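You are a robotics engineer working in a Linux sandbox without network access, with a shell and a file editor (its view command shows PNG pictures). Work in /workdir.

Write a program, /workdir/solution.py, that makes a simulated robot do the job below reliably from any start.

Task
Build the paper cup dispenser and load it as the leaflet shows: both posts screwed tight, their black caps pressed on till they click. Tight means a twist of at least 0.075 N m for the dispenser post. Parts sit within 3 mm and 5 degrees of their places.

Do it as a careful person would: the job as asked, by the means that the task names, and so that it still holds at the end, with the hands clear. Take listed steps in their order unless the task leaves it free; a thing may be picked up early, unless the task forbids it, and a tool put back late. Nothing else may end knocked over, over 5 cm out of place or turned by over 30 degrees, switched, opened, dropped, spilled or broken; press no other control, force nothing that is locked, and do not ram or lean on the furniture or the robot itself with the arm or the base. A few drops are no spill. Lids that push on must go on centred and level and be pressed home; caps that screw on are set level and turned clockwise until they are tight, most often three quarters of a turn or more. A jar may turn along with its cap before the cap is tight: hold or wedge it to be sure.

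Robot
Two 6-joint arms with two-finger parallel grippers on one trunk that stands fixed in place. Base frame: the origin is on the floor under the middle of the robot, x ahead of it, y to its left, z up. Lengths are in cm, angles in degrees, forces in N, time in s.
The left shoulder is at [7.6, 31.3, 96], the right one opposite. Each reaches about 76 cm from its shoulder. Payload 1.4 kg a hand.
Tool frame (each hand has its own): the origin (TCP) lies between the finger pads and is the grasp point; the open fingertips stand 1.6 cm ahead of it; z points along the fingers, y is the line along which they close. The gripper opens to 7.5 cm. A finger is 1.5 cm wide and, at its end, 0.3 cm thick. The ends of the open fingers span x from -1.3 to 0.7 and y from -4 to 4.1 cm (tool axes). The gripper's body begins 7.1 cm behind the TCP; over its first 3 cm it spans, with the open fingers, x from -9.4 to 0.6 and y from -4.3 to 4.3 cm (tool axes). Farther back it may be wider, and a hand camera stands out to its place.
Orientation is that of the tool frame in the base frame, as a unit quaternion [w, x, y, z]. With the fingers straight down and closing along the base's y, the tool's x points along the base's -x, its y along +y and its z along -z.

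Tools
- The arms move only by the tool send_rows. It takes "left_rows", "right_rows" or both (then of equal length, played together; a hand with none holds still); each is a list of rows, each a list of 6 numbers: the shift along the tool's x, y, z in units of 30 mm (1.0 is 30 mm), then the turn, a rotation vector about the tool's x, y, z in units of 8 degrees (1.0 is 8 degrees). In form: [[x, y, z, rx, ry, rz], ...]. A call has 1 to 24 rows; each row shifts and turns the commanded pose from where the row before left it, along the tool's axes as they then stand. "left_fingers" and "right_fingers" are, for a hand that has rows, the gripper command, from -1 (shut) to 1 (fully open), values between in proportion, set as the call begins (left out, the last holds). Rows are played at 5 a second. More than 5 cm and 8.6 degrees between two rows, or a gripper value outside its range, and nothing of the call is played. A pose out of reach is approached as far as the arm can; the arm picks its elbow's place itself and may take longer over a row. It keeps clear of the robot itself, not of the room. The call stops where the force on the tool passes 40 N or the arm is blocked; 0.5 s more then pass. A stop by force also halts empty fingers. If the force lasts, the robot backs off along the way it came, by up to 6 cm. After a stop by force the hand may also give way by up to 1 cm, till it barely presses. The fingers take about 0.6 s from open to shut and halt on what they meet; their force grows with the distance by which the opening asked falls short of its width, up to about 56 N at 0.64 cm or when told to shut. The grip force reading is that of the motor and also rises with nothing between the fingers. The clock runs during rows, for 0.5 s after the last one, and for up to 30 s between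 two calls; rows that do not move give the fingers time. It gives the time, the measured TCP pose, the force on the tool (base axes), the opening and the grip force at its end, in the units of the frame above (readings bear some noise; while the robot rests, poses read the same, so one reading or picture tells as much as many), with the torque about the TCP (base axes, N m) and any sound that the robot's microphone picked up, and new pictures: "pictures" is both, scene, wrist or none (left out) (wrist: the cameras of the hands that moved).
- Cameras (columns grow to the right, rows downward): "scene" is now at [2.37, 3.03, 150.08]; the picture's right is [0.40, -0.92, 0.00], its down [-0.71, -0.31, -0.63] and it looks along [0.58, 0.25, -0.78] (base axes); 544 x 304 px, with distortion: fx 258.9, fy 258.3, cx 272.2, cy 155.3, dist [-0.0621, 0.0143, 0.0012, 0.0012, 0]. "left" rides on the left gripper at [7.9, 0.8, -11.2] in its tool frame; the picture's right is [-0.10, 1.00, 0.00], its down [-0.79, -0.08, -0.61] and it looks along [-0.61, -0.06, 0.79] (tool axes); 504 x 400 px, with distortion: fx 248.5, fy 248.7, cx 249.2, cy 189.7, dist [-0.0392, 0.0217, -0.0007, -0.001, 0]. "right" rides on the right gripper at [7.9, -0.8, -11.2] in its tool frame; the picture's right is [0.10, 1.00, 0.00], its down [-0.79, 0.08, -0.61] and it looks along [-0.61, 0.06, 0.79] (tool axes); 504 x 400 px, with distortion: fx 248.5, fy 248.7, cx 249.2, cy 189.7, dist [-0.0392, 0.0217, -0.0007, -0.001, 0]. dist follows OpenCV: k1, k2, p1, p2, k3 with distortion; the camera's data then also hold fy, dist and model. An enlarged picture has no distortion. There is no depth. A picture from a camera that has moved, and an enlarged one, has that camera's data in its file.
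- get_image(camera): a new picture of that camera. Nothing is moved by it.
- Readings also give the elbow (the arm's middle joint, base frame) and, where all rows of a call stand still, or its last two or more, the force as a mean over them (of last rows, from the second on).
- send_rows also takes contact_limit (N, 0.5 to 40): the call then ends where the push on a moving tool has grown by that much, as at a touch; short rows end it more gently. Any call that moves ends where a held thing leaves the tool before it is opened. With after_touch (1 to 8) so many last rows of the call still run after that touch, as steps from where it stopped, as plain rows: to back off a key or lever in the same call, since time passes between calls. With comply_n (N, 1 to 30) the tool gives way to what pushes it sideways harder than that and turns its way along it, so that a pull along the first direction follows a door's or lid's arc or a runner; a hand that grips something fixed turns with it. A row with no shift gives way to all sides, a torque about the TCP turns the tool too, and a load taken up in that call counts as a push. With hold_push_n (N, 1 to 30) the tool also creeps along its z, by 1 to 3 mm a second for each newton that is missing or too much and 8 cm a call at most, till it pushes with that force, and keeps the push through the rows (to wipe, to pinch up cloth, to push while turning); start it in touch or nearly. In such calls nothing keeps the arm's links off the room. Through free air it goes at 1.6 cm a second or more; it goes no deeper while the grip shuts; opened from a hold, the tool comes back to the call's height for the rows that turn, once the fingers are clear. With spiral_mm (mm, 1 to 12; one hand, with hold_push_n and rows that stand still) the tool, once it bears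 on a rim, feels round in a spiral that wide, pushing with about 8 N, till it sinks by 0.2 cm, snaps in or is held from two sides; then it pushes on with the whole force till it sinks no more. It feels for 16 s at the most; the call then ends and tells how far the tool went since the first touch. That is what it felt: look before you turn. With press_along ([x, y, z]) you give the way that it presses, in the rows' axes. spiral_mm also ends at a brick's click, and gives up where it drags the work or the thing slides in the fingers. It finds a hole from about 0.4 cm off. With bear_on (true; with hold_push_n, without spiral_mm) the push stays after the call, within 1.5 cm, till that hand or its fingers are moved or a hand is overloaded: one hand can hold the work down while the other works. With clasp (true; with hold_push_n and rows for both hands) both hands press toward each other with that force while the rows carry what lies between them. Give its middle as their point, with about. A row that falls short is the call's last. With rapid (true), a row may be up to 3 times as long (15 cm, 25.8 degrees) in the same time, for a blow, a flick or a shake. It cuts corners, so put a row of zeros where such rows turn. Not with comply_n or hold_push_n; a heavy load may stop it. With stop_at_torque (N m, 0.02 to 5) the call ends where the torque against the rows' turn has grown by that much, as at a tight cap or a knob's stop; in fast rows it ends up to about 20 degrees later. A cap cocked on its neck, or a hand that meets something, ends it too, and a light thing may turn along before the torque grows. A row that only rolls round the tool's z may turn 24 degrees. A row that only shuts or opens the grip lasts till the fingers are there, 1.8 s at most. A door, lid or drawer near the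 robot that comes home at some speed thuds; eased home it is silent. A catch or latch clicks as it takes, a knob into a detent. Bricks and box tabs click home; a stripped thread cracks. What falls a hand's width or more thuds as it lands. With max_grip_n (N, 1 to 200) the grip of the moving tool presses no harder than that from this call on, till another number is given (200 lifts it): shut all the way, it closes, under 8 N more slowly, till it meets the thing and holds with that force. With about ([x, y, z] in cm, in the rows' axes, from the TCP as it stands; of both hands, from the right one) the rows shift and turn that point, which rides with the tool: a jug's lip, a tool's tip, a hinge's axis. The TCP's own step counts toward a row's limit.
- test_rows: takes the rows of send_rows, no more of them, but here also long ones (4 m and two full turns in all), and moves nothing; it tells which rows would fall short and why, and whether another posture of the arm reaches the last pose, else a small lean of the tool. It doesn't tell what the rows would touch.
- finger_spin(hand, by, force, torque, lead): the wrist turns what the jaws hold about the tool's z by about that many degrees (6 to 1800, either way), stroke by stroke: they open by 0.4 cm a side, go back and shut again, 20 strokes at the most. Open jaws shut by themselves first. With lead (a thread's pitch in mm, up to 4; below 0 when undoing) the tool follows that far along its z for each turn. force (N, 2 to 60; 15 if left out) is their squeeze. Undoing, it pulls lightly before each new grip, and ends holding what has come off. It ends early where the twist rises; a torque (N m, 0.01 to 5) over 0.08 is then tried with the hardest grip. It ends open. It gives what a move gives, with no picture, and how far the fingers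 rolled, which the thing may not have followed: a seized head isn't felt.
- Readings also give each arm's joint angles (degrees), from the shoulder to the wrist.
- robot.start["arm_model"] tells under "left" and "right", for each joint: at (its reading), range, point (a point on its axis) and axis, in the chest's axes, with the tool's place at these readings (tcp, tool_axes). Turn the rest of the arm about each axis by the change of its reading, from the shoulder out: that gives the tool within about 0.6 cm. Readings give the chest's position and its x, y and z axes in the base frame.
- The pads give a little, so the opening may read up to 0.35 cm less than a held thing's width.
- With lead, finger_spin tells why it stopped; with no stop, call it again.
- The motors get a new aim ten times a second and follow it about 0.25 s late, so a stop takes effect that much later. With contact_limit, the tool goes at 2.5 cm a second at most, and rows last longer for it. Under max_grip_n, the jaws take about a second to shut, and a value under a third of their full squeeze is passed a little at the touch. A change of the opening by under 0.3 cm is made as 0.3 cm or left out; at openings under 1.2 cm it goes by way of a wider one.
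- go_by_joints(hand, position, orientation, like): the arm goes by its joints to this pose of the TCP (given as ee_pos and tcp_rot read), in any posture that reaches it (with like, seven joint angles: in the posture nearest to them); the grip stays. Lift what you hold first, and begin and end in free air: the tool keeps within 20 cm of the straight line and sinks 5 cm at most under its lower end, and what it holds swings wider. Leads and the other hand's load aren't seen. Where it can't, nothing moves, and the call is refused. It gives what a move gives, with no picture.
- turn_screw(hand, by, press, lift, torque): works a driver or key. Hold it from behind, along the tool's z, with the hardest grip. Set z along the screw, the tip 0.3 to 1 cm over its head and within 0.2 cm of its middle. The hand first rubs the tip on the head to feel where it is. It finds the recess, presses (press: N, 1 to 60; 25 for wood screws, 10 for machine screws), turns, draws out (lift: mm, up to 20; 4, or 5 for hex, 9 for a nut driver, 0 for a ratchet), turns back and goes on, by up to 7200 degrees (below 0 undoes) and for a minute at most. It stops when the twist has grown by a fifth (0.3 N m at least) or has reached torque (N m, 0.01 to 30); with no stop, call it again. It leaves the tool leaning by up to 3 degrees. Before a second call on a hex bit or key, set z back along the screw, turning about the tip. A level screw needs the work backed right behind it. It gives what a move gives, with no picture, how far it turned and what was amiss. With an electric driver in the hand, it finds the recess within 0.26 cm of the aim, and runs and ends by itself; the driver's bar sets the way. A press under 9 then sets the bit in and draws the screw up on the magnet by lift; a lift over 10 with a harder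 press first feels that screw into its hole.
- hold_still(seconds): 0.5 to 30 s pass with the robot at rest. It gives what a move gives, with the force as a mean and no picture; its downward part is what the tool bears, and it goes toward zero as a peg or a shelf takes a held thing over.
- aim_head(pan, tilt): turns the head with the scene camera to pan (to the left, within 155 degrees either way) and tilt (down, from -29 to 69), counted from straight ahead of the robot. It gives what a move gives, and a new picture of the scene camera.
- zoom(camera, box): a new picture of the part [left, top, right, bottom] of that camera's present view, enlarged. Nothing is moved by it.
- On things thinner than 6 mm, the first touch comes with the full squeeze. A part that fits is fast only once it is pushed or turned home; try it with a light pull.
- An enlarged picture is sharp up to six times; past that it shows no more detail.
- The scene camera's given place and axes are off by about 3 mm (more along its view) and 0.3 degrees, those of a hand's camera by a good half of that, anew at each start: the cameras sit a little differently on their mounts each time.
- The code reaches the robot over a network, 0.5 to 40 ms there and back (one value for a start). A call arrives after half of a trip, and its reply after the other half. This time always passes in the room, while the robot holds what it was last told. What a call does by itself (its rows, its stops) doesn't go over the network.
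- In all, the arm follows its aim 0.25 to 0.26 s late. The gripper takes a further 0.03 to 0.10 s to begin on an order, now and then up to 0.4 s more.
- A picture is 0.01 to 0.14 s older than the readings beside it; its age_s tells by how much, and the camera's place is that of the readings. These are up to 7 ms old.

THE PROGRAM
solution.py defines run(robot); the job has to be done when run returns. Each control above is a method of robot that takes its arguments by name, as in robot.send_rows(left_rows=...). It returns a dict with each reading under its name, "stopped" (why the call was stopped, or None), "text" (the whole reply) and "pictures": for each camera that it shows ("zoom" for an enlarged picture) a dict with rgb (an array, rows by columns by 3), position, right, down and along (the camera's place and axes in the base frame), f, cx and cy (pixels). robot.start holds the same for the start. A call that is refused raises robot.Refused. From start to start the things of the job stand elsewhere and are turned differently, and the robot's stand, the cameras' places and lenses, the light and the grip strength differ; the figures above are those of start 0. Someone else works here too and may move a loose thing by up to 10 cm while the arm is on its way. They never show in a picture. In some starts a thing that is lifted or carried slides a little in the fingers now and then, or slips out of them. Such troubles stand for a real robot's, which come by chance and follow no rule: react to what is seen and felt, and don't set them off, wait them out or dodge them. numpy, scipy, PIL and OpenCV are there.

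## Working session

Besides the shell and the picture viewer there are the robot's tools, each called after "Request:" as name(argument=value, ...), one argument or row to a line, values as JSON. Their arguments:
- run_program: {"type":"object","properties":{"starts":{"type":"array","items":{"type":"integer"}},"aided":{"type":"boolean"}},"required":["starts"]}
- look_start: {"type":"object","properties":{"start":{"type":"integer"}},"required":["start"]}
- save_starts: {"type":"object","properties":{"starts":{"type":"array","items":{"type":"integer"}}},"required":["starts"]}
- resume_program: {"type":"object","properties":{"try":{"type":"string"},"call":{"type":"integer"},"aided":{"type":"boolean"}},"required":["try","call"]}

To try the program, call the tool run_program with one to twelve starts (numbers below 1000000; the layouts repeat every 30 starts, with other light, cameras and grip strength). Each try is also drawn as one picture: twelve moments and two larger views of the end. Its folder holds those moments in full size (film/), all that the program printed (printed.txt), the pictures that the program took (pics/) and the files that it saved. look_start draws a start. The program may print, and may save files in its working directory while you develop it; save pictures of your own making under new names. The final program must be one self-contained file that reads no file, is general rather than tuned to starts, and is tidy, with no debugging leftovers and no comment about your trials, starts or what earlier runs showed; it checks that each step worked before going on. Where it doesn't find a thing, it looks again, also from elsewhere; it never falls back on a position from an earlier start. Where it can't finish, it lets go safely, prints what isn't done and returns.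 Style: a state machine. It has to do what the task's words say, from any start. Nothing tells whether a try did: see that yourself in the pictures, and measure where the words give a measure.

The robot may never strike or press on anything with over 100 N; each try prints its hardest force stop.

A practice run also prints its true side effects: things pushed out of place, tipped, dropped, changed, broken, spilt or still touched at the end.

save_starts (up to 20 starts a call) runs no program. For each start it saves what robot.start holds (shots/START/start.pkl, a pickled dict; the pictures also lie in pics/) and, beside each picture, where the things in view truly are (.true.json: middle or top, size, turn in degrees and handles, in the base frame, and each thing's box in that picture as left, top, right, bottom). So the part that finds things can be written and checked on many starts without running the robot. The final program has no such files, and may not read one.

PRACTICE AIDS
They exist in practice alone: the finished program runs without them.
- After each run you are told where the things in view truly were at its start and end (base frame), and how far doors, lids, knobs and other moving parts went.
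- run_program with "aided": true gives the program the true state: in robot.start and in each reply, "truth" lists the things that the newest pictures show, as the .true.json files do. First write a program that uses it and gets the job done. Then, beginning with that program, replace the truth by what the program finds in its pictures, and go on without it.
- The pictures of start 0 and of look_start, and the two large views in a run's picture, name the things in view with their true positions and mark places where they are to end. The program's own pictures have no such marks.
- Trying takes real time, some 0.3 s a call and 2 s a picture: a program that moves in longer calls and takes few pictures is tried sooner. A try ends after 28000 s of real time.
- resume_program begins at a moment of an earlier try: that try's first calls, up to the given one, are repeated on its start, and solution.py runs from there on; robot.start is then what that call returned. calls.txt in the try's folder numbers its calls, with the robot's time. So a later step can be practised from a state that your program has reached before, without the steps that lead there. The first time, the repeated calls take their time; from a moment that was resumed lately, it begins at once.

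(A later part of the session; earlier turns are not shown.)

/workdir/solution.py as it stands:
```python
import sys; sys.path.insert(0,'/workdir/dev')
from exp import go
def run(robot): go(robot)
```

```bash
cd /workdir; cat src/50_planner.py src/60_bench.py
```

```text
# ---------------------------------------------------------------- planning

Transfer = collections.namedtuple('Transfer', 'cost part arm grasp pick place direct', defaults=(True,))
APPROACH = 4.5  # the straight way of the fingers to a part and from it
LEEWAY = 0.3  # how much of a plan's margins may be used up by the way in which a part comes to sit in the fingers
DETOUR = 1.5  # the cost of setting a part down on the way
TRUNK = [Body('trunk', pose(), [box((0, 17), (-20, 20), (0, 97))])]  # with the margin that the robot keeps from it
TRUNK += [Body('shoulder', pose(base), [Lathe([(0, -20), (11, -20), (11, 2), (0, 2)])]) for base in ARM_BASE.values()]


def backed(tool, distance=APPROACH):
    return tool @ pose((0, 0, -distance))


def upright_path(tool, heights):
    """Poses straight above some tool poses, stacked along a new first axis."""
    out = np.repeat(tool[None], len(heights), 0)
    out[..., 2, 3] += np.reshape(heights, (-1,) + (1,) * (tool.ndim - 2))
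    return out


def posture_cost(q):
    """Grows toward the joints' limits and a stretched elbow, and a little with a twisted wrist."""
    limits = (np.maximum(14 - joint_room(q), 0) / 9) ** 2 + (np.maximum(50 - q[..., 2], 0) / 18) ** 2
    return limits + (q[..., 4] / 70) ** 2 + (q[..., 5] / 130) ** 2


def crowding_cost(room):
    return np.where(room < 0.1, np.inf, 1.5 * np.maximum(1 - room / 0.8, 0) ** 2)


class Planner:
    """Finds grasps and ways that keep the arms clear of everything known."""

    def __init__(self, arms, bench):
        self.arms, self.bench, self.imagined = arms, bench, []
        self.random, self.unrest = np.random.default_rng(0), 0.0
        self.regrets = []  # the arms and postures of picks that have failed

    def whim(self, count=None):
        """Random costs, which grow with the unrest, so that a plan that has failed isn't made over and over."""
        return self.unrest * self.random.uniform(0, 1, count)

    @contextlib.contextmanager
    def imagining(self, bodies):
        """Plans as if some more bodies were there."""
        self.imagined = bodies
        try:
            yield
        finally:
            self.imagined = []

    def room(self, arm, q, opening, load=None, skip=()):
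        """The least distance from the arm, and from the points of its load, to anything else, at each of some postures."""
        if len(q) > 150:
            return np.concatenate([self.room(arm, q[k:k + 150], opening, load, skip) for k in range(0, len(q), 150)])
        balls = arm.balls(q, opening, load).reshape(-1, 4)
        points, radii = np.ascontiguousarray(balls[:, :3].T), balls[:, 3]
        least = np.minimum(points[2] - TABLE - radii, 3.0)
        bodies = [t for t in self.bench.things if t not in skip and t.parent is not arm.hand]
        for body in bodies + TRUNK + self.imagined + [other.space for other in self.arms.values() if other is not arm]:
            corners = body.corners()
            near = np.flatnonzero(points[2] - radii < corners[:, 2].max() + 3)
            for axis in (1, 0):
                span = corners[:, axis]
                near = near[np.abs(points[axis, near] - span.mean()) - radii[near] < np.ptp(span) / 2 + 3]
            if len(near):
                least[near] = np.minimum(least[near], body.distance(balls[near, :3]) - radii[near])
        return least.reshape(len(q), -1).min(1)

    def path_cost(self, arm, paths, opening, skip=(), leeway=0.0):
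        """The cost of each of some short paths, given as tool poses stacked by step and then by path."""
        q = joints_for(arm.side, paths)
        cost = np.where(joint_room(q).min(0) > 4 - 8 * leeway, posture_cost(q).max(0), np.inf)
        room = np.full(len(cost), 3.0)
        for step in q:
            alive = np.flatnonzero(np.isfinite(cost) & (room >= 0.1))
            if len(alive):
                room[alive] = np.minimum(room[alive], self.room(arm, step[alive], opening, skip=skip) + leeway)
        return cost + crowding_cost(room)

    def pick_costs(self, arm, tools, opening):
        """The cost of reaching in to each tool pose and of lifting the part from there."""
        cost = self.path_cost(arm, np.stack([backed(tools, back) for back in (0, 2, APPROACH)]), opening)
        lifted = joints_for(arm.side, upright_path(tools, [3])[0])
        for _, q in filter(lambda regret: regret[0] is arm, self.regrets):
            cost += 1.5 * (norm((lifted - q) * LEVER, axis=1) < 12)
        return np.where(joint_room(lifted) > 4, cost, np.inf)

    def place_costs(self, arm, part, tools, grasp, drop, leeway=0.0):
        """The cost of lowering the part by drop to each tool pose, of letting go and of drawing back."""
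        down = upright_path(tools, np.linspace(0, drop, 2 + int(drop / 3)))
        cost = self.path_cost(arm, down, grasp.width, [part], leeway)
        alive = np.isfinite(cost)
        if alive.any():
            away = np.stack([backed(tools[alive], back) for back in (0, 2, APPROACH)])
            cost[alive] = np.maximum(cost[alive], self.path_cost(arm, away, release_opening(grasp), [part], leeway))
        return cost

    def can_pick(self, part):
        starts = np.array([part.pose @ side @ turned for side in part.kind.sides for turned in part.kind.turns])
        return any(self.pick_costs(arm, starts @ grasp.tool, grasp.opening).min() < 3
                   for grasp in sorted(part.kind.grasps, key=lambda grasp: grasp.cost) for arm in self.arms.values())

    def transfer(self, part, target, drop):
        """The best way to take a part and lower it by drop to a pose, or None."""
        kind, options, best = part.kind, [], None
        starts = np.array([part.pose @ side @ turned for side in kind.sides for turned in kind.turns])
        ends = target @ np.array(kind.turns)
        for arm, grasp in itertools.product(self.arms.values(), kind.grasps):
            floors = [reach_costs(arm, places @ grasp.tool, rise) for places, rise in ((starts, 3), (ends, drop))]
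            grasp = grasp._replace(cost=grasp.cost + self.whim())
            options.append((grasp.cost + floors[0].min() + floors[1].min(), arm, grasp, floors))
        for floor, arm, grasp, (to_pick, to_place) in sorted(options, key=lambda option: option[0]):
            if floor >= (best.cost if best else np.inf):
                break
            picks, places = starts[np.isfinite(to_pick)], ends[np.isfinite(to_place)]
            pick_costs = self.pick_costs(arm, picks @ grasp.tool, grasp.opening)
            if floor - to_pick.min() + pick_costs.min() >= (best.cost if best else np.inf):
                continue
            place_costs = self.place_costs(arm, part, places @ grasp.tool, grasp, drop)
            cost = grasp.cost + pick_costs.min() + place_costs.min()
            if cost < (best.cost if best else np.inf):
                best = Transfer(cost, part, arm, grasp, inverse(part.pose) @ picks[pick_costs.argmin()], places[place_costs.argmin()])
        return best

    def delivery(self, arm, width, target, drop):
        """The best way to lower the part that an arm holds by drop to a pose, or None."""
        part = arm.held
        grasp = Grasp(inverse(part.local), width, None, 0)
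        places = target @ np.array(part.kind.turns)
        costs = self.place_costs(arm, part, places @ grasp.tool, grasp, drop, LEEWAY) + self.whim(len(places))
        return Transfer(costs.min(), part, arm, grasp, None, places[costs.argmin()]) if np.isfinite(costs.min()) else None

    def deposit(self, arm, width, place, drop):
        """The same for a place on the table. Where the fingers reach under the part, it ends as much higher."""
        plans = (self.delivery(arm, width, raised(place, rise), drop - rise) for rise in (0, 0.4, 0.8, 1.3))
        return next(filter(None, plans), None)

    def stopovers(self, part, tilt):
        """Poses at which a part can rest at some tilt, clear of all else, the handiest first."""
        kind, bench, rest = part.kind, self.bench, part.kind.rest(tilt)
        spots = area_grid((vec(bench.front + 5, -36), vec(62, 37)), 3)
        spots[:, 2] = floor_under(spots, bench.things)
        others = [thing for thing in bench.besides(part) if thing.kind is not BOARD and thing.parent in (None, bench.foot)]
        places = [pose(spot, turn_z(yaw)) @ rest for spot in spots for yaw in kind.yaws(rest, 0.7 * kind.size)]
        for place in sorted(places, key=lambda place: norm((place[:2, 3] - (40, 0)) * (1, 0.5)) + self.random.uniform(0, 20)):
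            skin = apply(place, kind.skin)
            rim = np.vstack([skin + 1.2 * heading(angle) for angle in range(0, 360, 90)])
            level = np.ptp(floor_under(rim, bench.things)) == 0 and rim[:, 0].min() > bench.front + 1
            if level and all(thing.distance(skin).min() > 3 for thing in others) and norm(place[:2, 3] - part.position[:2]) > 1:
                yield place

    def relay(self, part, target, drop, first_leg, built_by_then):
        """The best first leg of a way to a pose by way of the table, or None."""
        options, start, parent = [], part.pose, part.parent
        for tilt in {0, 90} & set(part.kind.tilts):
            found = []
            for place in itertools.islice(self.stopovers(part, tilt), 20 if tilt == 0 and part.kind.round else 80):
                first = first_leg(raised(place, 0.05), 2.5)
                if first:
                    part.put(place)
                    with self.imagining(built_by_then):
                        second = self.transfer(part, target, drop)
                    part.put(start, parent)
                    if second:
                        found.append(first._replace(cost=first.cost + second.cost + DETOUR + tilt / 90, direct=False))
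                if len(found) == 4:
                    break
            options += found
        return cheapest(options)

    def strokes(self, arm, post, tool, length):
        """Tool poses 4 degrees apart, clockwise round a post; the index of the given one, and those of the best stroke's ends."""
        axis = pose(apply(tool, post.local[:3, 3]))
        tools = np.array([axis @ pose(rotation=turn_z(angle)) @ inverse(axis) @ tool for angle in range(160, -161, -4)])
        q, given = np.array([arm.hand.joints(tool) for tool in tools]), len(tools) // 2
        free = (joint_room(q) > 5) & (self.room(arm, joints_for(arm.side, tools), 2.8, skip=[post]) > 0.7)
        free[given] = True
        stretches = ndimage.label(free)[0]
        within = np.flatnonzero(stretches == stretches[given])
        count = min(len(within), length // 4 + 1)
        first = within[np.convolve(posture_cost(q[within]), np.ones(count), 'valid').argmin()]
        return tools, given, first, first + count - 1

    def lookouts(self, arm, points, across=None):
        """Tool poses, best first, from which the arm's camera sees some points, if it can across a direction."""
        middle, tools, sights = points.mean(0), [], []
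        gaze = unit(vec(-0.3, 0, 1))
        for bearing, tilt, distance in itertools.product(range(-120, 121, 12), (25, 40, 55), (22, 27, 33, 40)):
            axes = tool_pose((0, 0, 0), bearing, tilt)[:3, :3]
            tools.append(pose(middle - axes @ (gaze * distance + CAMERA_MOUNT[arm.side][:3, 3]), axes))
            parallel = 0 if across is None else (unit(across * (1, 1, 0)) @ heading(bearing)) ** 2
            sights.append(2.5 * parallel + distance / 15 + (55 - tilt) / 50)
        q = joints_for(arm.side, np.array(tools))
        costs = np.where(joint_room(q) > 6, sights + 0.4 * posture_cost(q) + self.whim(len(q)), np.inf)
        order = np.argsort(costs)[:min(np.isfinite(costs).sum(), 100)]
        order = order[self.room(arm, q[order], FULL_OPENING) > 2] if len(order) else order
        screens = [b for other in self.arms.values() if other is not arm for b in [other.body] + other.fingers]
        for k in order:
            eye = apply(tools[k], CAMERA_MOUNT[arm.side][:3, 3])
            costs[k] += 3 * np.any([body.hides(points, eye, 0) for body in screens], 0).mean()
        return [tools[k] for k in sorted(order, key=costs.__getitem__)]

    def route(self, arm, goal, opening, load=None):
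        """Postures that lead from the present one to the goal, each with the room that it has, or None."""
        ends = joints_for(arm.side, np.array([arm.pose, goal]))
        end_room, end_places = self.room(arm, ends, opening, load), forward(arm.side, ends)[:, :3, 3]
        for margin in (1.8, 0.9, 0.4):
            def needed(q):
                away = cdist(forward(arm.side, q)[:, :3, 3], end_places)
                return np.minimum((end_room - 0.25 * np.abs(end_room) - 0.05 + 0.05 * margin * away).min(1), margin)

            nodes = via_postures(arm.side, ends, self.random)
            nodes = np.vstack([ends, nodes[self.room(arm, nodes, opening, load) > needed(nodes)]])
            lengths, edges = cdist(nodes * LEVER, nodes * LEVER) + 3, {}
            for _ in range(500):
                total, before = dijkstra(lengths, indices=0, return_predecessors=True)
                if not np.isfinite(total[1]):
                    break
                chain = [1]
                while chain[0]:
                    chain.insert(0, before[chain[0]])
                for a, b in zip(chain, chain[1:]):
                    if (a, b) not in edges:
                        q = np.linspace(nodes[a], nodes[b], int(lengths[a, b] / 1.2))[1:]
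                        room = self.room(arm, q, opening, load)
                        if (room < needed(q)).any():
                            lengths[a, b] = lengths[b, a] = np.inf
                            break
                        edges[a, b] = np.c_[q, room]
                else:
                    steps = np.vstack([edges[edge] for edge in zip(chain, chain[1:])])
                    return steps[:, :6], steps[:, 6]
        return None


def cheapest(plans):
    return min(filter(None, plans), key=lambda plan: plan.cost, default=None)


def release_opening(grasp):
    return min(grasp.width + 1.2, FULL_OPENING)


def reach_costs(arm, tools, rise):
    q = joints_for(arm.side, upright_path(tools, [0, rise]))
    return np.where(joint_room(q).min(0) > 4, posture_cost(q).max(0), np.inf)


def via_postures(side, ends, random):
    """Postures to pass through: ways out from both ends, and others high up between them."""
    tools = []
    for tool in forward(side, ends):
        inward = unit((ARM_BASE[side] - tool[:3, 3]) * (1, 1, 0))
        ways = [UP, -tool[:3, 2], unit(UP + inward)] + [turn_z(angle) @ inward for angle in (-50, -25, 0, 25, 50)]
        tools += [shifted(tool, way * length) for way in ways for length in (4, 8, 14, 21)]
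    for share in np.linspace(0, 1, 40):
        q = ends[0] + share * (ends[1] - ends[0])
        place = ARM_BASE[side] * (1, 1, 0) + random.uniform(26, 46) * heading(q[0] + random.normal(0, 8)) + UP * random.uniform(90, 114)
        tools.append(pose(place, forward(side, q)[:3, :3]))
    q = joints_for(side, np.array(tools))
    return q[joint_room(q) > 4]
# ---------------------------------------------------------------- keeping track of the things

CAMERAS = ('scene', 'left', 'right')
OVERVIEW = np.array([(x, y, z) for x, z, half in ((22, 73, 54), (80, 73, 56), (66, 93, 50)) for y in (-half, 0, half)], float)
SEEN, PLAIN = 0.26, 0.35  # the support that a thing's edges have at least if it is there, and if it is there beyond doubt


class Setback(Exception):
    """Something didn't work out, and things have to be found anew."""


class Bench:
    """Knows where the things are, and keeps that knowledge up to date by looking."""

    def __init__(self, link):
        self.link, self.belief = link, link.belief
        self.parts = [Part(kind, pose(rotation=turn_z(90))) for kind in KINDS for _ in range(kind.count)]
        self.foot, self.front = self.of(FOOT)[0], None
        self.phantoms = []  # sightings that a closer look didn't bear out

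    def of(self, kind):
        return [part for part in self.parts if part.kind is kind]

    @property
    def things(self):
        """The things whose places are known."""
        return [part for part in self.parts if part.located and (part.parent is not self.foot or self.foot.located)]

    @property
    def missing(self):
        return [part for part in self.parts if not part.located and part.kind not in (LEAFLET, BOARD)]

    def besides(self, part):
        return [thing for thing in self.things if not thing.rides_on(part)]

    def place(self, part, where, parent, root):
        """Takes a part to be at a pose, with a spread given as the square root of a covariance."""
        part.put(where, parent)
        part.located, part.score = True, 0
        self.belief.reset(part, root @ root.T)

    def pictures(self, *views):
        return [self.link.picture(*view) for view in views]

    def panorama(self, camera):
        return self.link.panorama(camera, OVERVIEW, 3 if camera == 'scene' else 2)

    def correct(self, pictures, expected=()):
        """Corrects all poses by some pictures, unless a thing that they should show isn't there."""
        fit = self.belief.fit(pictures, self.things)
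        for part in expected:
            support, count = fit.match(part)
            if count > 15 and support < 0.8 * SEEN:
                fit.undo()
                part.located = False
                raise Setback('the %s is not where it was' % part.name)
        self.belief.accept(fit)
        return fit

    def best_of(self, pictures, part, starts, spread):
        """Fits a part from several poses, of which the first is the likeliest, and leaves it at the best."""
        results = []
        for start in starts:
            part.put(start, part.parent)
            support, count = Fit(pictures, [part], [part], spread(part), self.things).match()
            results.append((support * count / (count + 5) * (0.87 if results else 1), part.local))
        score, part.local = max(results, key=lambda result: result[0])
        return score

    # ------------------------------------------------------------ things on the table

    def survey(self):
        """Looks with all cameras for the things whose places aren't known."""
        wholes, panoramas = self.pictures(*[(camera,) for camera in CAMERAS]), [self.panorama(camera) for camera in CAMERAS]
        self.complete(wholes[:1], [LEAFLET])
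        search = self.complete(panoramas[:1], [BOARD, FOOT])
        if self.things:
            self.front = self.front or search.scans[0].front_edge(min(thing.corners()[:, 0].min() for thing in self.things) - 1)
            for pictures in (wholes[:1], wholes[1:2], wholes[2:], panoramas):
                self.correct(pictures)
            self.complete(panoramas, KINDS[2:])

    def complete(self, pictures, kinds):
        known = self.things
        search = Search(pictures, known, self.front or BENCH[0][0], self.phantoms)
        for part in self.parts:
            if part.kind in kinds and not part.located:
                sighting = search.find(part.kind)
                if sighting.score > (SURE if part.kind in (LEAFLET, BOARD) else DOUBTFUL):
                    twins = [sighting.part.pose @ turned for turned in part.kind.turns]
                    part.put(min(twins, key=lambda twin: gap(twin, part.pose)[1]) if part is self.foot else twins[0])
                    self.place(part, part.pose, None, rest_spread(part, 0.6))
                    known[:] = self.things
                    self.belief.accept(self.belief.fit(pictures, [part], known))
        return search

    def check(self):
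        """Forgets the places of the things that the scene camera no longer sees there."""
        search = Search([self.panorama('scene')], self.things)
        built = [thing for thing in self.things if thing.rides_on(self.foot)]
        for part in self.things:
            if part is self.foot and len(built) > 1:
                self.check_dispenser(search.pictures, built)
            elif part.parent is None and part.kind is not LEAFLET:
                search.known[:] = self.besides(part)
                search.prepare(part.kind)
                twin = Part(part.kind, part.pose)
                score = search.judge(twin)
                hidden = search.scans[0].colour(part)[1] < 0.5
                if not hidden and (score < 0.5 * part.score or score < 0.1 or norm(twin.middle - part.middle) > 0.8):
                    part.located = False
                part.score = score * (not hidden)

    def check_dispenser(self, pictures, built):
        """Follows the foot and what is built on it where they have been pushed a little, else forgets their place."""
        foot = self.foot
        fit = Fit(pictures, built, [foot], rest_spread(foot, 0.8), self.things)
        seen_at, foot.score = foot.pose, fit.match()[0]
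        fit.undo()
        foot.located = foot.score > 1.2 * PLAIN
        if foot.located and differ(foot.pose, seen_at, 0.25, 1):
            self.place(foot, seen_at, None, rest_spread(foot))
            self.correct(pictures)

    def examine(self, part):
        """Makes sure, in enlarged pictures, that a part is there and which way round it lies."""
        kind, starts = part.kind, [part.pose]
        pictures = self.pictures(*[(camera, part.corners()) for camera in CAMERAS])
        if kind.round and len(kind.sides) == 1:
            starts.append(part.pose @ kind.flip)
        if kind is CAP:
            turned = [pose(rotation=turn_z(yaw)) @ rest for rest in kind.rests for yaw in kind.yaws(rest, 1.2)]
            starts += [shifted(start, part.middle - apply(start, (0, 0, kind.height / 2))) for start in turned]
        needed = SEEN if kind is TUBE or is_among(part, self.phantoms) else PLAIN
        part.located = self.best_of(pictures, part, starts, rest_spread) > needed
        if part.located:
            self.place(part, part.pose, None, rest_spread(part))
            self.correct(pictures)
        else:
            self.phantoms.append(Part(kind, part.pose))

    # ------------------------------------------------------------ things in the hand and on the foot

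    def expect_slip(self, part, size=1.0):
        root = size * slip_spread(part)
        self.belief.loosen(part, root @ root.T)

    def find_in_hand(self, arm, *cameras):
        """Finds how the part sits in the fingers, even after a slide, and tells whether it could."""
        part, tool = arm.held, arm.pose @ pose(FINGERTIP / 2)
        pictures = self.pictures(*[(camera, part.corners()) for camera in (arm.side, *cameras)])
        steps = [np.zeros(6)] + [sign * step for sign in (-1, 1) for step in np.diag((0.8, 0, 0.8, 0, 12, 0))[[0, 2, 4]]]
        starts = [tool @ twist(step) @ inverse(tool) @ part.pose for step in steps + [2.2 * step for step in steps[1:]]]
        if not part.kind.round:
            pivot = pose(tool[:3, 3], part.pose[:3, :3])
            starts += [pivot @ pose(rotation=turn_z(yaw)) @ inverse(pivot) @ part.pose for yaw in (-24, -12, 12, 24)]
        before = part.local
        found = self.best_of(pictures, part, starts, lambda held: 2 * slip_spread(held)) > 0.7 * SEEN
        if not found:
            part.local = before
        self.place(part, part.pose, arm.hand, slip_spread(part))
        self.correct(pictures)
        return found

    def find_on_foot(self, part, place, cameras):
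        """Looks for a part at its place on the foot and on the way down there, and tells whether it is there."""
        fitting = part.kind.fitting
        heights = [0] + [0.4 * step for step in range(1, 3)] + list(np.arange(1.4, fitting.rims[0].height - fitting.seat + 0.8, 0.8))
        starts = [self.foot.pose @ raised(place, height) for height in heights]
        part.put(starts[0], self.foot)
        part.located = False
        pictures = self.pictures(*[(camera, part.corners((-1, heights[-1] + part.kind.height))) for camera in cameras])
        self.correct(pictures)
        part.located = self.best_of(pictures, part, starts, seat_spread) > 0.8 * SEEN
        if part.located:
            self.place(part, part.pose, self.foot, seat_spread(part))
            self.correct(pictures)
        return part.located


def slip_spread(part):
    tool = part.parent.pose
    return spread_of(part, tool[:3, :3], apply(tool, FINGERTIP / 2), (0.15, 0.07, 0.15, 1.5, 2.2, 1.5))


def seat_spread(part):
    return spread_of(part, np.eye(3), part.position, (0.1, 0.1, 0.2, 2.5, 2.5, 1))
```

```bash
cd /workdir; head -c 29000 src/70_job.py
```

```text
# ---------------------------------------------------------------- the job

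Step = collections.namedtuple('Step', 'kind side text')
STEPS = [Step(POST, 1, 'left post screwed tight'), Step(POST, -1, 'right post screwed tight'),
         Step(BLUE_PLATE, 0, 'blue plate put on'), Step(COLLAR, 0, 'collar put in'), Step(TUBE, 0, 'tube put in'),
         Step(WHITE_PLATE, 0, 'white plate put on'), Step(CAP, 1, 'left cap pressed on'), Step(CAP, -1, 'right cap pressed on'),
         Step(CUPS, 0, 'cups loaded'), Step(LID, 0, 'lid pressed home')]
TIGHT = 0.11  # N m
STROKE = 120
THREAD = 1440  # degrees from the start of a post's thread to its end
HOVER = 1.8  # height over the first rim at which a part is brought in
AWKWARD = 4.0  # the cost of a plan from which on one by way of the table is sought
TRIES = 4  # to get a part past a rim, before it is brought in anew
PATIENCE = 8  # setbacks in one step

# Poses of the left hand, as place, bearing and tilt; the right one mirrors them.
LOOKOUTS = [((28, 45, 101), -33, 36), ((26, 36, 103), -10, 8), ((36, 50, 103), -65, 25), ((36, 30, 106), 5, 30)]
CALIBRATION = [((32, 30, 96), 0, 10), ((34, 20, 92), -60, 20), ((40, 32, 95), 10, 30)]


def mirrored(arm, place, bearing, tilt):
    sign = np.sign(ARM_BASE[arm.side][1])
    return tool_pose(np.multiply(place, (1, sign, 1)), bearing * sign, tilt)


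class Job:
    """The state machine. Each state is a method that returns the next one."""

    def __init__(self, robot):
        self.link = Link(robot)
        self.bench = Bench(self.link)
        self.arms, self.belief, self.foot = self.link.arms, self.link.belief, self.bench.foot
        self.planner = Planner(self.arms, self.bench)
        self.fitted = []
        self.step, self.part, self.plan, self.rim, self.cameras = STEPS[0], None, None, None, None
        self.on_foot = False
        self.setbacks = self.misses = self.turned = self.yaw = 0

    # ------------------------------------------------------------ helpers

    @property
    def due(self):
        return STEPS[len(self.fitted)]

    @property
    def fitting(self):
        return self.step.kind.fitting

    @property
    def arm(self):
        return self.plan.arm

    @property
    def helper(self):
        return next(arm for arm in self.arms.values() if arm is not self.arm)

    def look(self, *views, expected=()):
        """Takes pictures, each given as a camera and the points to enlarge, and corrects all poses by them."""
        return self.bench.correct(self.bench.pictures(*views), expected)

    def travel(self, arm, goal):
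        route = self.planner.route(arm, goal, arm.opening, arm.load)
        if route is None:
            raise Setback('no free way for the %s arm' % arm.side)
        ensure(arm.follow(*route))
        if arm.fell_short:
            raise Setback('the %s arm did not get there' % arm.side)

    def watch(self, arm, points, across=None):
        """Takes an arm to where its camera sees some points, and tells whether it could."""
        for lookout in self.planner.lookouts(arm, points, across)[:2]:
            route = self.planner.route(arm, lookout, arm.opening)
            if route:
                ensure(arm.follow(*route))
                return True
        return False

    def park(self, arm, lookout=LOOKOUTS[0]):
        goal = mirrored(arm, *lookout)
        if gap(arm.pose, goal)[0] > 3:
            self.travel(arm, goal)
        if arm.held is None and arm.opening < FULL_OPENING - 0.3:
            arm.open(FULL_OPENING)

    def seat(self, height):
        """The pose in the foot's frame of the present part when it is over its place, at some height."""
        return pose((self.step.side * POST_SPAN, 0, height), turn_z(self.yaw))

    def over(self, height):
        """The pose of the hand at which the part in it is over its place, at some height."""
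        return self.foot.pose @ self.seat(height) @ inverse(self.part.local)

    def offset(self):
        """Where the part is: sideways from its place, and up from the foot."""
        return apply(inverse(self.foot.pose), self.part.position) - self.seat(0)[:3, 3]

    def depth(self):
        """The least height down to which the hand can go with the part."""
        heights = np.arange(self.fitting.released, self.fitting.seat - 0.3, -0.2)
        q = joints_for(self.arm.side, np.array([self.over(height) for height in heights]))
        free = (joint_room(q) > 3) & (self.planner.room(self.arm, q, release_opening(self.plan.grasp), skip=[self.part]) > 0.3)
        return heights[max(np.argmin(np.r_[free, False]) - 1, 0)]

    def holds(self):
        return -0.6 < self.arm.opening - self.plan.grasp.width < 0.4 and self.arm.opening > 0.08

    def check_hold(self):
        if not self.holds():
            raise Setback('the %s is not in the fingers' % self.part.name)

    def check_slide(self, *cameras):
        before = self.part.local
        if not self.bench.find_in_hand(self.arm, *cameras) or differ(before, self.part.local, 1.2, 8):
            raise Setback('the %s has slid in the fingers' % self.part.name)

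    def adopt(self, plan):
        self.plan, self.part, self.yaw = plan, plan.part, azimuth((inverse(self.foot.pose) @ plan.place)[:3, 0])

    def goal(self):
        """The pose at which the hand may let go of the present part, and how far it has to come down to it."""
        place = self.foot.pose @ pose((self.step.side * POST_SPAN, 0, self.fitting.released))
        return place, self.fitting.rims[0].height + HOVER - self.fitting.released

    def built_by_then(self):
        """Stand-ins for the parts that are yet to be fitted before the present one."""
        steps = STEPS[len(self.fitted):STEPS.index(self.step)]
        return [Body(kind.name, pose((side * POST_SPAN, 0, kind.fitting.seat)), kind.shape, self.foot) for kind, side, _ in steps]

    def spares(self):
        """The parts that would do for the present step: one that is on the foot already, else those on the table."""
        parts = [part for part in self.bench.of(self.step.kind) if part.located and part not in self.fitted]
        parts.sort(key=lambda part: -self.step.side * part.position[1])
        return [part for part in parts if part.parent is self.foot] or parts

    def relay(self, part, first_leg):
        return self.planner.relay(part, *self.goal(), first_leg, self.built_by_then())

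    # ------------------------------------------------------------ states: finding and planning

    def start(self):
        for arm in self.arms.values():
            arm.line(mirrored(arm, *LOOKOUTS[0]), step=4.5)
        self.search()
        return self.calibrate

    def search(self):
        """Looks for what is missing, from one pair of lookouts after another."""
        for lookout in LOOKOUTS:
            if self.bench.missing:
                for arm in self.arms.values():
                    self.park(arm, lookout)
                self.bench.survey()
        for arm in self.arms.values():
            self.park(arm)

    def calibrate(self):
        for arm in self.arms.values():
            for lookout in CALIBRATION:
                route = self.planner.route(arm, mirrored(arm, *lookout), arm.opening)
                if route and route[1].min() > 1.5:
                    ensure(arm.follow(*route))
                    self.look((arm.side,))
            self.park(arm)
        return self.review

    def review(self):
        """Clears the view and makes sure that all things are where they are thought to be."""
        for arm in self.arms.values():
            self.park(arm)
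        if len(self.fitted) == len(STEPS):
            return None
        self.bench.check()
        if not all(part.located for part in self.bench.parts if part.kind is not LEAFLET):
            self.bench.survey()
        self.search()
        if not self.foot.located:
            raise Setback('the foot is not to be seen')
        return self.redirect if self.part and self.arm.held else self.look_ahead

    def look_ahead(self):
        """Moves a part out from where the growing dispenser would keep the hands from it."""
        for self.step in STEPS[len(self.fitted) + 1:]:
            for part in self.spares():
                with self.planner.imagining(self.built_by_then()):
                    cut_off = norm(part.middle - self.foot.position) < 20 and not self.planner.can_pick(part)
                if cut_off and self.setbacks < 3:
                    self.bench.examine(part)
                    plan = part.located and self.relay(part, functools.partial(self.planner.transfer, part))
                    if plan:
                        self.adopt(plan)
                        return self.pick
        return self.choose

    def choose(self):
        """Finds the part for the step that is due and a way to take it to its place, if need be by way of the table."""
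        self.step = self.due
        for part in self.spares():
            if part.parent is None:
                self.bench.examine(part)
        if not self.spares():
            raise Setback('the %s is not to be seen' % self.step.kind.name)
        plans = [self.planner.transfer(part, *self.goal()) for part in self.spares()]
        plan = next((plan for plan in plans if plan and plan.cost < AWKWARD), None)
        plan = plan or cheapest(plans + [self.relay(part, functools.partial(self.planner.transfer, part)) for part in self.spares()])
        if plan is None:
            raise Setback('no way to take the %s to its place' % self.step.kind.name)
        self.adopt(plan)
        return self.pick

    def redirect(self):
        """Plans anew for the part in hand, as it now sits in the fingers."""
        width = self.plan.grasp.width
        plan = self.planner.delivery(self.arm, width, *self.goal()) if self.step is self.due else None
        if plan is None or self.misses >= 2 * TRIES:
            plan = self.relay(self.part, functools.partial(self.planner.deposit, self.arm, width)) or plan
        if plan is None:
            raise Setback('no way to put the %s down' % self.part.name)
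        self.adopt(plan)
        return self.carry if plan.direct else self.set_down

    # ------------------------------------------------------------ states: taking and carrying

    def pick(self):
        arm, part, grasp = self.arm, self.part, self.plan.grasp

        def tool(back):
            return backed(part.pose @ self.plan.pick @ grasp.tool, back)

        self.planner.regrets.append((arm, joints_for(arm.side, raised(tool(0), 3))))
        arm.open(grasp.opening)
        self.travel(arm, tool(APPROACH))
        self.belief.loosen(part, (0.1, 0.1, 0.1, 0.5, 0.5, 0))
        self.look((arm.side,), (arm.side, part.corners()), expected=[part])
        ensure(arm.line(tool(1.8), step=1.5))
        self.look((arm.side, part.corners()), expected=[part])
        ensure(arm.line(tool(0), step=1))
        arm.settle(tool(0), slack=vec(0.08, 0.08, 0.12, 1.2, 1.2, 1.2), tries=5)
        if norm(arm.miss(tool(0))) > 0.7:
            raise Setback('the hand does not get to the %s' % part.name)
        arm.grip(part.kind.grip)
        self.check_hold()
        self.on_foot = part.parent is self.foot
        part.put(part.pose @ self.plan.pick, arm.hand)
        self.bench.place(part, part.pose, arm.hand, slip_spread(part))
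        arm.held = part
        if self.on_foot and part.kind in (POST, CAP, LID) and self.offset()[2] < self.fitting.caught and lean(part.pose) < 5:
            self.adopt(self.plan._replace(place=part.pose))
            return self.screw if part.kind is POST else self.press
        return self.lift

    def lift(self):
        """Lifts the part clear of what it stood on, and again if it has slid back down in the fingers."""
        clear = self.part.bottom + (self.fitting.rims[0].height + HOVER - self.offset()[2] if self.on_foot else 3)
        for _ in range(3):
            ensure(self.arm.line(raised(self.arm.pose, clear - self.part.bottom), step=1))
            self.check_hold()
            self.bench.find_in_hand(self.arm)
            if self.part.bottom > clear - 1.2:
                break
        self.planner.regrets.pop()
        self.turned = self.misses = 0
        return self.redirect if self.plan.direct else self.set_down

    def set_down(self):
        """Puts the part on the table, to take it another way."""
        arm, part, place = self.arm, self.part, self.plan.place
        self.travel(arm, raised(place, 2.5) @ inverse(part.local))
        self.check_hold()
        self.bench.find_in_hand(arm)
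        self.look((arm.side,))
        ensure(arm.line(raised(place, 1) @ inverse(part.local), step=1))
        arm.settle(raised(place, 0.6) @ inverse(part.local), part.local[:3, 3], vec(0.3, 0.3, 0.3, 1.5, 1.5, 5), tries=3)
        arm.feed(raised(place, -0.3) @ inverse(part.local), part.local[:3, 3], push=0.5)
        self.let_go()
        self.bench.place(part, part.pose, None, rest_spread(part))
        arm.line(backed(arm.pose), step=1.2)
        self.setbacks += 1
        return self.review if self.setbacks <= PATIENCE else self.give_up

    def carry(self):
        arm, part, helper = self.arm, self.part, self.helper
        self.rim = self.fitting.rims[0]
        self.travel(arm, self.over(self.rim.height + HOVER))
        self.check_hold()
        self.check_slide()
        self.look((arm.side,), ('scene', self.foot.corners((0, 20))), expected=[self.foot])
        self.cameras = [arm.side, 'scene']
        self.look_close()
        lowest = self.over(self.depth())
        with self.planner.imagining([arm.space_at(tool) for tool in (blend(arm.pose, lowest, 0.5), lowest, backed(lowest))]):
            if self.watch(helper, self.zone(), part.position - arm.camera.position):
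                self.look((helper.side,))
                self.cameras = [arm.side, helper.side]
                self.check_slide(helper.side)
        return self.align

    # ------------------------------------------------------------ states: fitting

    def zone(self):
        return self.part.corners((self.rim.level - 2.5, min(self.part.kind.height, self.rim.level + 3)))

    def look_close(self):
        """Sees how the part stands to the present rim."""
        self.check_hold()
        if self.look(*[(camera, self.zone()) for camera in self.cameras]).match(self.part)[0] < SEEN:
            self.check_slide(*self.cameras[1:])

    @property
    def tip(self):
        """The point of the part, in the tool's axes, that meets the present rim."""
        return apply(self.part.local, (0, 0, self.rim.level))

    @property
    def slack(self):
        """How closely the part has to be placed and turned."""
        return vec(self.rim.slack, self.rim.slack, 0.25, 0.9, 0.9, 5.4 if self.part.kind.round else 9 * self.rim.slack)

    def lower(self, height, slack=None, wiggles=(0.8, 1.3, 1.8)):
        """Lowers the part to a height, wiggling it where it is held up, and tells whether it got there."""
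        for force in wiggles:
            there = self.arm.feed(self.over(height), self.tip, slack)
            if there or self.arm.fell_short:
                return there
            self.arm.wiggle(self.tip, force, 0 if self.part.kind.round else 2 * force)
            self.check_hold()
        return self.arm.feed(self.over(height), self.tip, slack)

    def align(self):
        """Brings the part just over the present rim."""
        if self.rim is self.fitting.rims[0]:
            ensure(self.arm.line(self.over(self.rim.height + 1), step=1))
        else:
            self.lower(self.rim.height + 0.8, 2.5 * self.slack, wiggles=())
        for _ in range(3):
            self.bench.expect_slip(self.part, 0.3)
            self.look_close()
            before = self.offset()
            self.arm.settle(self.over(self.rim.height + 0.35), self.tip, self.slack, tries=6)
            if norm(self.offset() - before) < 0.11 + self.rim.slack:
                break
        return self.insert

    def insert(self):
        """Takes the part past the present rim."""
        part, rims = self.part, self.fitting.rims
        past = self.fitting.caught if self.rim is rims[-1] else self.rim.height - 0.5
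        if self.lower(max(self.rim.height - 0.6, past - 0.1), self.slack):
            self.lower(past - 0.1)
        self.bench.expect_slip(part)
        self.look_close()
        if self.offset()[2] < past + 0.1 and lean(part.pose) < 6 and norm(self.offset()[:2]) < 0.25 + 4 * self.rim.slack:
            self.misses = 0
            if self.rim is not rims[-1]:
                self.rim = rims[rims.index(self.rim) + 1]
                return self.align
            return self.screw if part.kind is POST else self.slide
        self.misses += 1
        if self.misses % TRIES == 0 or self.arm.fell_short:
            raise Setback('the %s does not go in' % part.name)
        ensure(self.arm.line(raised(self.arm.pose, self.rim.height + 1.2 - self.offset()[2]), step=1))
        self.bench.find_in_hand(self.arm)
        return self.align

    def slide(self):
        """Takes the part as far down to its seat as the hand can go."""
        depth = self.depth()
        self.lower(max(depth, self.fitting.seat + 0.4))
        self.lower(depth, wiggles=())
        return self.press if self.part.kind in (CAP, LID) else self.release

    def press(self):
        """Presses the lid home, or a cap until it clicks."""
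        for force in (10, 15, 20, 24) if self.part.kind is CAP else (15,):
            if not self.clicked():
                self.arm.press(self.tip, force)
        return self.release

    def clicked(self):
        return self.part.kind is CAP and ('snap' in self.link.sounds or 'click' in self.link.sounds)

    def screw(self):
        """Turns the post, stroke by stroke, until the full twist has ended two strokes at the thread's end, or six in a row."""
        arm, post = self.arm, self.part
        self.park(self.helper)
        tools, at, first, last = self.planner.strokes(arm, post, self.over(1.5), STROKE)
        self.mount(1.5)

        def sweep(start, end, rise, **options):
            picks = np.linspace(start, end, 2 + abs(start - end) // 2).round().astype(int)[1:]
            return arm.run([arm.hand.joints(raised(tools[k], rise)) for k in picks], **options)

        stops_in_a_row = stops_at_end = 0
        for stroke in range(60):
            if stroke:
                sweep(at, first, 0.1, opening=2.8, wait=2)
                arm.settle(tools[first], slack=vec(0.25, 0.25, 0.6, 2, 2, 2), tries=2)
                at = first
            grip = post.kind.grip * max(1, self.turned / (THREAD + 240))  # harder where the fingers slip
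            reply = sweep(at, last, -0.3, free=False, opening=0, wait=4, max_grip_n=grip, stop_at_torque=TIGHT)
            self.check_hold()
            before, at = at, int(np.argmin([gap(tool, arm.pose)[1] for tool in tools]))
            self.turned += gap(tools[before], tools[at])[1]
            stopped = 'torque' in (reply['stopped'] or '')
            stops_in_a_row = (stops_in_a_row + 1) * stopped
            stops_at_end += stopped and self.turned > THREAD + 50
            if stops_at_end == 2 or stops_in_a_row == 6:
                return self.release
            if self.turned > THREAD + 1200:
                break
        self.turned = 0
        raise Setback('the post does not get tight')

    def mount(self, height):
        """Takes the part to be at its place on the foot, at some height."""
        spread = np.diag((0.04, 0.04, 0.04, 0.3, 0.3, 0 if self.part.kind.round else 0.4))
        self.bench.place(self.part, self.foot.pose @ self.seat(height), self.foot, spread)
        self.arm.held = None

    def let_go(self):
        self.arm.open(release_opening(self.plan.grasp))
        self.arm.held = None

    def release(self):
        self.let_go()
        self.mount(self.fitting.seat)
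        self.arm.line(backed(self.arm.pose), step=1.2)
        return self.inspect

    def sits_right(self):
        part = self.part
        self.belief.loosen(self.foot, (0.05, 0.05, 0, 0, 0, 0.4))
        if not self.bench.find_on_foot(part, self.seat(self.fitting.seat), CAMERAS):
            return False
        tilt = angle_between(part.pose[:3, 2], self.foot.pose[:3, 2])
        return self.offset()[2] < self.fitting.seat + 0.4 and norm(self.offset()[:2]) < 0.35 and tilt < 4

    def inspect(self):
        """Sees whether the part sits as it should. In doubt, it looks from elsewhere."""
        part, zone = self.part, self.part.corners()
        right = self.sits_right()
        for arm in (self.arm, self.helper):
            if not right and self.watch(arm, zone):
                right = self.sits_right()
        if not right:
            raise Setback('the %s does not sit right' % part.name)
        if part.kind is CAP and not self.clicked():
            raise Setback('the cap has not clicked')
        self.mount(self.fitting.seat)
        self.fitted.append(part)
        self.part, self.link.sounds, self.planner.regrets = None, '', []
        self.setbacks = self.misses = self.turned = self.planner.unrest = 0
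        return self.review

    # ------------------------------------------------------------ states: setbacks

    def after(self, trouble):
        """The state that follows a setback."""
        print('Setback: %s.' % trouble)
        self.setbacks += 1
        self.planner.unrest += 0.4
        return self.recover if self.setbacks <= PATIENCE else self.give_up if self.setbacks <= PATIENCE + 2 else None

    def recover(self):
        """Gets the hands out of the way, with the part if it is still held."""
        if self.part:
            arm, part = self.arm, self.part
            at_place = norm(self.offset()[:2]) < 2 and self.offset()[2] < self.fitting.rims[0].height + HOVER + 1
            if arm.held and self.holds():
                if at_place:
                    self.park(self.helper)
                    arm.line(raised(arm.pose, self.fitting.rims[0].height + HOVER - self.offset()[2]), step=1)
                self.bench.find_in_hand(arm)
            else:
                dropped = arm.held is not None
                if dropped:
                    part.put(part.pose)
                    part.located, arm.held = False, None
                if arm.opening < release_opening(self.plan.grasp) - 0.3:
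                    self.let_go()
                if part.parent is not None and not part.located:
                    part.put(part.pose)
                if dropped and at_place:
                    self.park(arm)
                    if not self.bench.find_on_foot(part, self.seat(self.fitting.seat), CAMERAS):
                        part.put(part.pose)
        return self.review

    def give_up(self):
        """Puts down what is held and draws the hands back."""
        if self.part and self.arm.held and self.holds():
            places = [place for tilt in self.part.kind.tilts for place in itertools.islice(self.planner.stopovers(self.part, tilt), 100)]
            plan = next(filter(None, (self.planner.deposit(self.arm, self.plan.grasp.width, place, 2.5) for place in places)), None)
            if plan:
                self.plan = plan
                self.set_down()
        for arm in self.arms.values():
            self.park(arm)
        return None


def ensure(reply):
    if reply['stopped']:
        raise Setback('a move was ' + reply['stopped'].split(';')[0])


def run(robot):
    job = Job(robot)
    state = job.start
    while state:
        try:
            state = state()
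        except (Setback, robot.Refused, ValueError, IndexError) as trouble:
            state = job.after(trouble)
    undone = [step.text for step in STEPS[len(job.fitted):]]
    print('Not done: %s.' % ', '.join(undone) if undone else 'The dispenser is built and loaded.')
```

```bash
cd /workdir; cat dev/devjob.py; cat dev/build.py; cat dev/lab.py | head -30; cd dev; OMP_NUM_THREADS=1 python -c "import lab; print('ok')"
```

```text
import sys; sys.path.insert(0,'/workdir/dev')
from lab import *
import lab,traceback
JOB=[None]; OUT=[None]
def now(): j=JOB[0]; return j.base+len(j.link.robot.log)
def say(*a,loud=False):
    j=JOB[0]; line=' '.join(map(str,('[%d %.0fs]'%(now(),j.link.robot.last.get('time_s',0)),*a)))
    OUT[0].write(line+'\n'); OUT[0].flush()
    if loud: print(line[:200],flush=True)
def truth(part):
    R=JOB[0].link.robot
    if not R.truth: return ''
    ts=[t for t in R.truth if [v for a,v in KEY.items() if a in t['name']][-1:]==[part.kind]]
    if not ts: return 'unseen'
    mid=part.middle if part.kind is not FOOT else part.position
    t=min(ts,key=lambda t:norm(t['centre']-mid)); return 'true-est %s tilt %s z0 %.1f'%(t['centre']-mid,t['tilt'],t['foot_top_z'][0]-TABLE)
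def where(j):
    p=j.part
    if p is None or p.parent is None: return []
    return ['off',j.offset(),'lean %.1f yaw %.1f'%(lean(p.pose),0 if p.kind.round else wrap(azimuth((inverse(j.foot.pose)@p.pose)[:3,0]),180))]
def shoot(pictures,things,tag=''):
    j=JOB[0]
    for k,p in enumerate(pictures): cv2.imwrite('shot%04d_%d_%s%s.jpg'%(now(),k,j.state,tag),draw(p,things)[...,::-1],[1,90])
    j.link.robot.log[-1]['fit']=[(p.camera.pose.copy(),[(t.name,t.pose.copy()) for t in things],{s:(a.pose.copy(),a.opening) for s,a in j.arms.items()}) for p in pictures]
def wrap_(cls,name):
    def deco(g):
        f=getattr(cls,name); setattr(cls,name,lambda *a,**k:g(f,*a,**k))
    return deco
def install():
    @wrap_(Bench,'correct')
    def _(f,b,pictures,expected=()):
        j=JOB[0]; p=j.part if j.part and j.part.located else b.foot; before=p.pose.copy(); foot=b.foot.pose.copy()
        try: fit=f(b,pictures,expected)
        except Setback: shoot(pictures,b.things,'_bad'); raise
        say('  look',[q.camera.name[0]+'%.0f'%(q.f/255) for q in pictures],'all %.2f'%fit.match()[0],p.name,'%.2f/%d'%fit.match(p),'moved',p.position-before[:3,3],'%.1f'%gap(before,p.pose)[1],*where(j),truth(p),*(['FOOT',b.foot.position-foot[:3,3]] if gap(foot,b.foot.pose)[0]>0.05 else []))
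        shoot(pictures,b.things); return fit
    @wrap_(Bench,'best_of')
    def _(f,b,pictures,part,starts,spread):
        r=f(b,pictures,part,starts,spread); say('  best_of',part.name,'%.2f'%r,'from first %.2f %.1f'%gap(starts[0],part.pose),truth(part))
        if r<SEEN: shoot(pictures,b.besides(part)+[part],'_low')
        return r
    @wrap_(Search,'find')
    def _(f,s,kind):
        r=f(s,kind); say('  find',kind.name,'%.2f'%r.score,*([r.part.middle,'lean %.0f'%lean(r.part.pose),truth(r.part)] if r.part else [])); return r
    @wrap_(Bench,'check')
    def _(f,b):
        ts=b.things; r=f(b); say('  check',*['%s %.2f%s'%(t.name,t.score,'' if t.located else ' LOST') for t in ts if t.parent is None and t.kind is not LEAFLET],loud=any(not t.located for t in ts)); return r
    for n in('settle','feed','wiggle','press'):
        @wrap_(Arm,n)
        def _(f,arm,*a,n=n,**k):
            r=f(arm,*a,**k); say('  ',n,r if not isinstance(r,dict) else a[1],*where(JOB[0]),'miss %s'%arm.miss(a[0],a[1] if len(a)>1 else (0,0,0)) if n in('settle','feed') else '','lag',arm.aim-arm.q-arm.bias); return r
    @wrap_(Arm,'command')
    def _(f,arm,*a,**k):
        r=f(arm,*a,**k); x=[l for l in extra(r) if 'stops so far' not in l]
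        if x: say('   !',x,loud='torque' not in str(x) and 'snap' not in str(x))
        return r
class P(pickle.Pickler):
    def reducer_override(s,o):
        if isinstance(o,Kind): return getkind,(o.name,)
        if isinstance(o,Step): return getstep,(STEPS.index(o),)
        if isinstance(o,Rim): return getrim,[(k.name,i) for k in KINDS if k.fitting for i,r in enumerate(k.fitting.rims) if r is o][0]
        if isinstance(o,(Lathe,Slab)) and id(o) in SOLIDS: return getsolid,SOLIDS[id(o)]
        return NotImplemented
SOLIDS={id(s):(k.name,i) for k in KINDS for i,s in enumerate(k.shape)}
def getkind(n): return [k for k in KINDS if k.name==n][0]
def getsolid(n,i): return getkind(n).shape[i]
def getstep(i): return STEPS[i]
def getrim(n,i): return getkind(n).fitting.rims[i]
def drive(robot,resume=None,until=None,hook=None):
    R=Rec(robot); OUT[0]=open('trace.txt','w')
    if resume:
        job=pickle.load(open(sorted(glob.glob('/workdir/runs/%s*/ck_%04d_*.pkl'%resume))[0],'rb')); job.link.robot=R; job.base=resume[1]; state=getattr(job,job.state)
        for t in job.bench.parts: t.shape=t.kind.shape
    else: job=Job(R); job.base=0; state=job.start
    JOB[0]=job; install()
    try:
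        if hook: state=hook(job) or state
        while state:
            job.state=state.__name__; n=now(); job.link.robot=None
            if job.state not in('choose','look_ahead') and not glob.glob('ck_%04d_*'%n): P(open('ck_%04d_%s.pkl'%(n,job.state),'wb')).dump(job)
            job.link.robot=R
            if until and until(job): break
            g=job.plan and job.plan.grasp
            say(job.state.upper(),*([job.part.name,job.arm.side,'w %.1f'%g.width,'at',g.tool[:3,3],'tilt %.0f cost %.1f'%(angle_between(g.tool[:3,2],-UP)*np.sign(g.tool[0,2]),job.plan.cost),'' if job.plan.direct else 'RELAY'] if job.state in('pick','carry') else ['opening',job.arm.opening] if job.state=='lift' else ['turned %.0f'%job.turned] if job.state=='release' else []))
            try: state=state()
            except (Setback,robot.Refused) as e: say('SETBACK in',job.state,job.step.kind.name,e); print('[%d] %s:'%(now(),job.state),end=' '); state=job.after(e)
        say('END fitted',len(job.fitted),loud=True)
    except Exception: traceback.print_exc(file=sys.stdout)
    finally: R.save()
import glob,sys
parts=[open(f).read().strip('\n') for f in sorted(glob.glob('/workdir/src/*.py'))]
open(sys.argv[1] if sys.argv[1:] else '/workdir/solution.py','w').write('\n\n\n'.join(parts)+'\n')
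import sys,glob; sys.path.insert(0,'/workdir/dev')
from view import *
import base as B
from rec import *
import os,importlib
_src='\n\n'.join(open(f).read() for f in sorted(glob.glob('/workdir/src/*.py')))
if not os.path.exists('/workdir/dev/core.py') or open('/workdir/dev/core.py').read()!=_src: open('/workdir/dev/core.py','w').write(_src)
from core import *
np.set_printoptions(precision=2,suppress=True,linewidth=170)
KEY={'foot':FOOT,'blue':BLUE_PLATE,'white':WHITE_PLATE,'collar':COLLAR,'tube':TUBE,'cup stack':CUPS,'lid':LID,'dispenser post':POST,'cap':CAP,'board':BOARD}
def bodies(truth):
    out=[]
    for t in truth:
        k=[v for a,v in KEY.items() if a in t['name']]
        if not k: continue
        k=k[-1]; Rm=turn_z(t['yaw'])@turn_x(t['tilt'])
        out.append(Part(k,pose([*t['centre'][:2],t['foot_top_z'][0]],Rm) if t['tilt']<3 else pose(t['centre'],Rm)@pose((0,0,-k.height/2))))
    return out
def draw(pic,parts,others=(),sc=1,gam=0.7):
    im=cv2.resize((255*(pic.rgb/255.)**gam).astype(np.uint8),None,fx=sc,fy=sc,interpolation=cv2.INTER_CUBIC)
    for b in parts:
        o=Outline(pic,b,list(parts)+list(others),pitch=5)
        for u in (o.pixels+0.5)*sc-0.5: cv2.circle(im,(int(round(u[0])),int(round(u[1]))),0 if sc<2 else 1,(255,40,40),-1)
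    return im
def world(link,truth,spread=0.06):
    bs=bodies(truth); W={}
    for b in sorted(bs,key=lambda b:-b.position[1]):
        n=b.name+('L' if b.name+'L' not in W else 'R') if b.name in('post','cap','board') else b.name.split()[0]
        W[n]=b; link.belief.reset(b,(spread,spread,0.02,0.05,0.05,0.5 if b.name in('foot','blue plate','white plate','board') else 0))
    return W
ok
```

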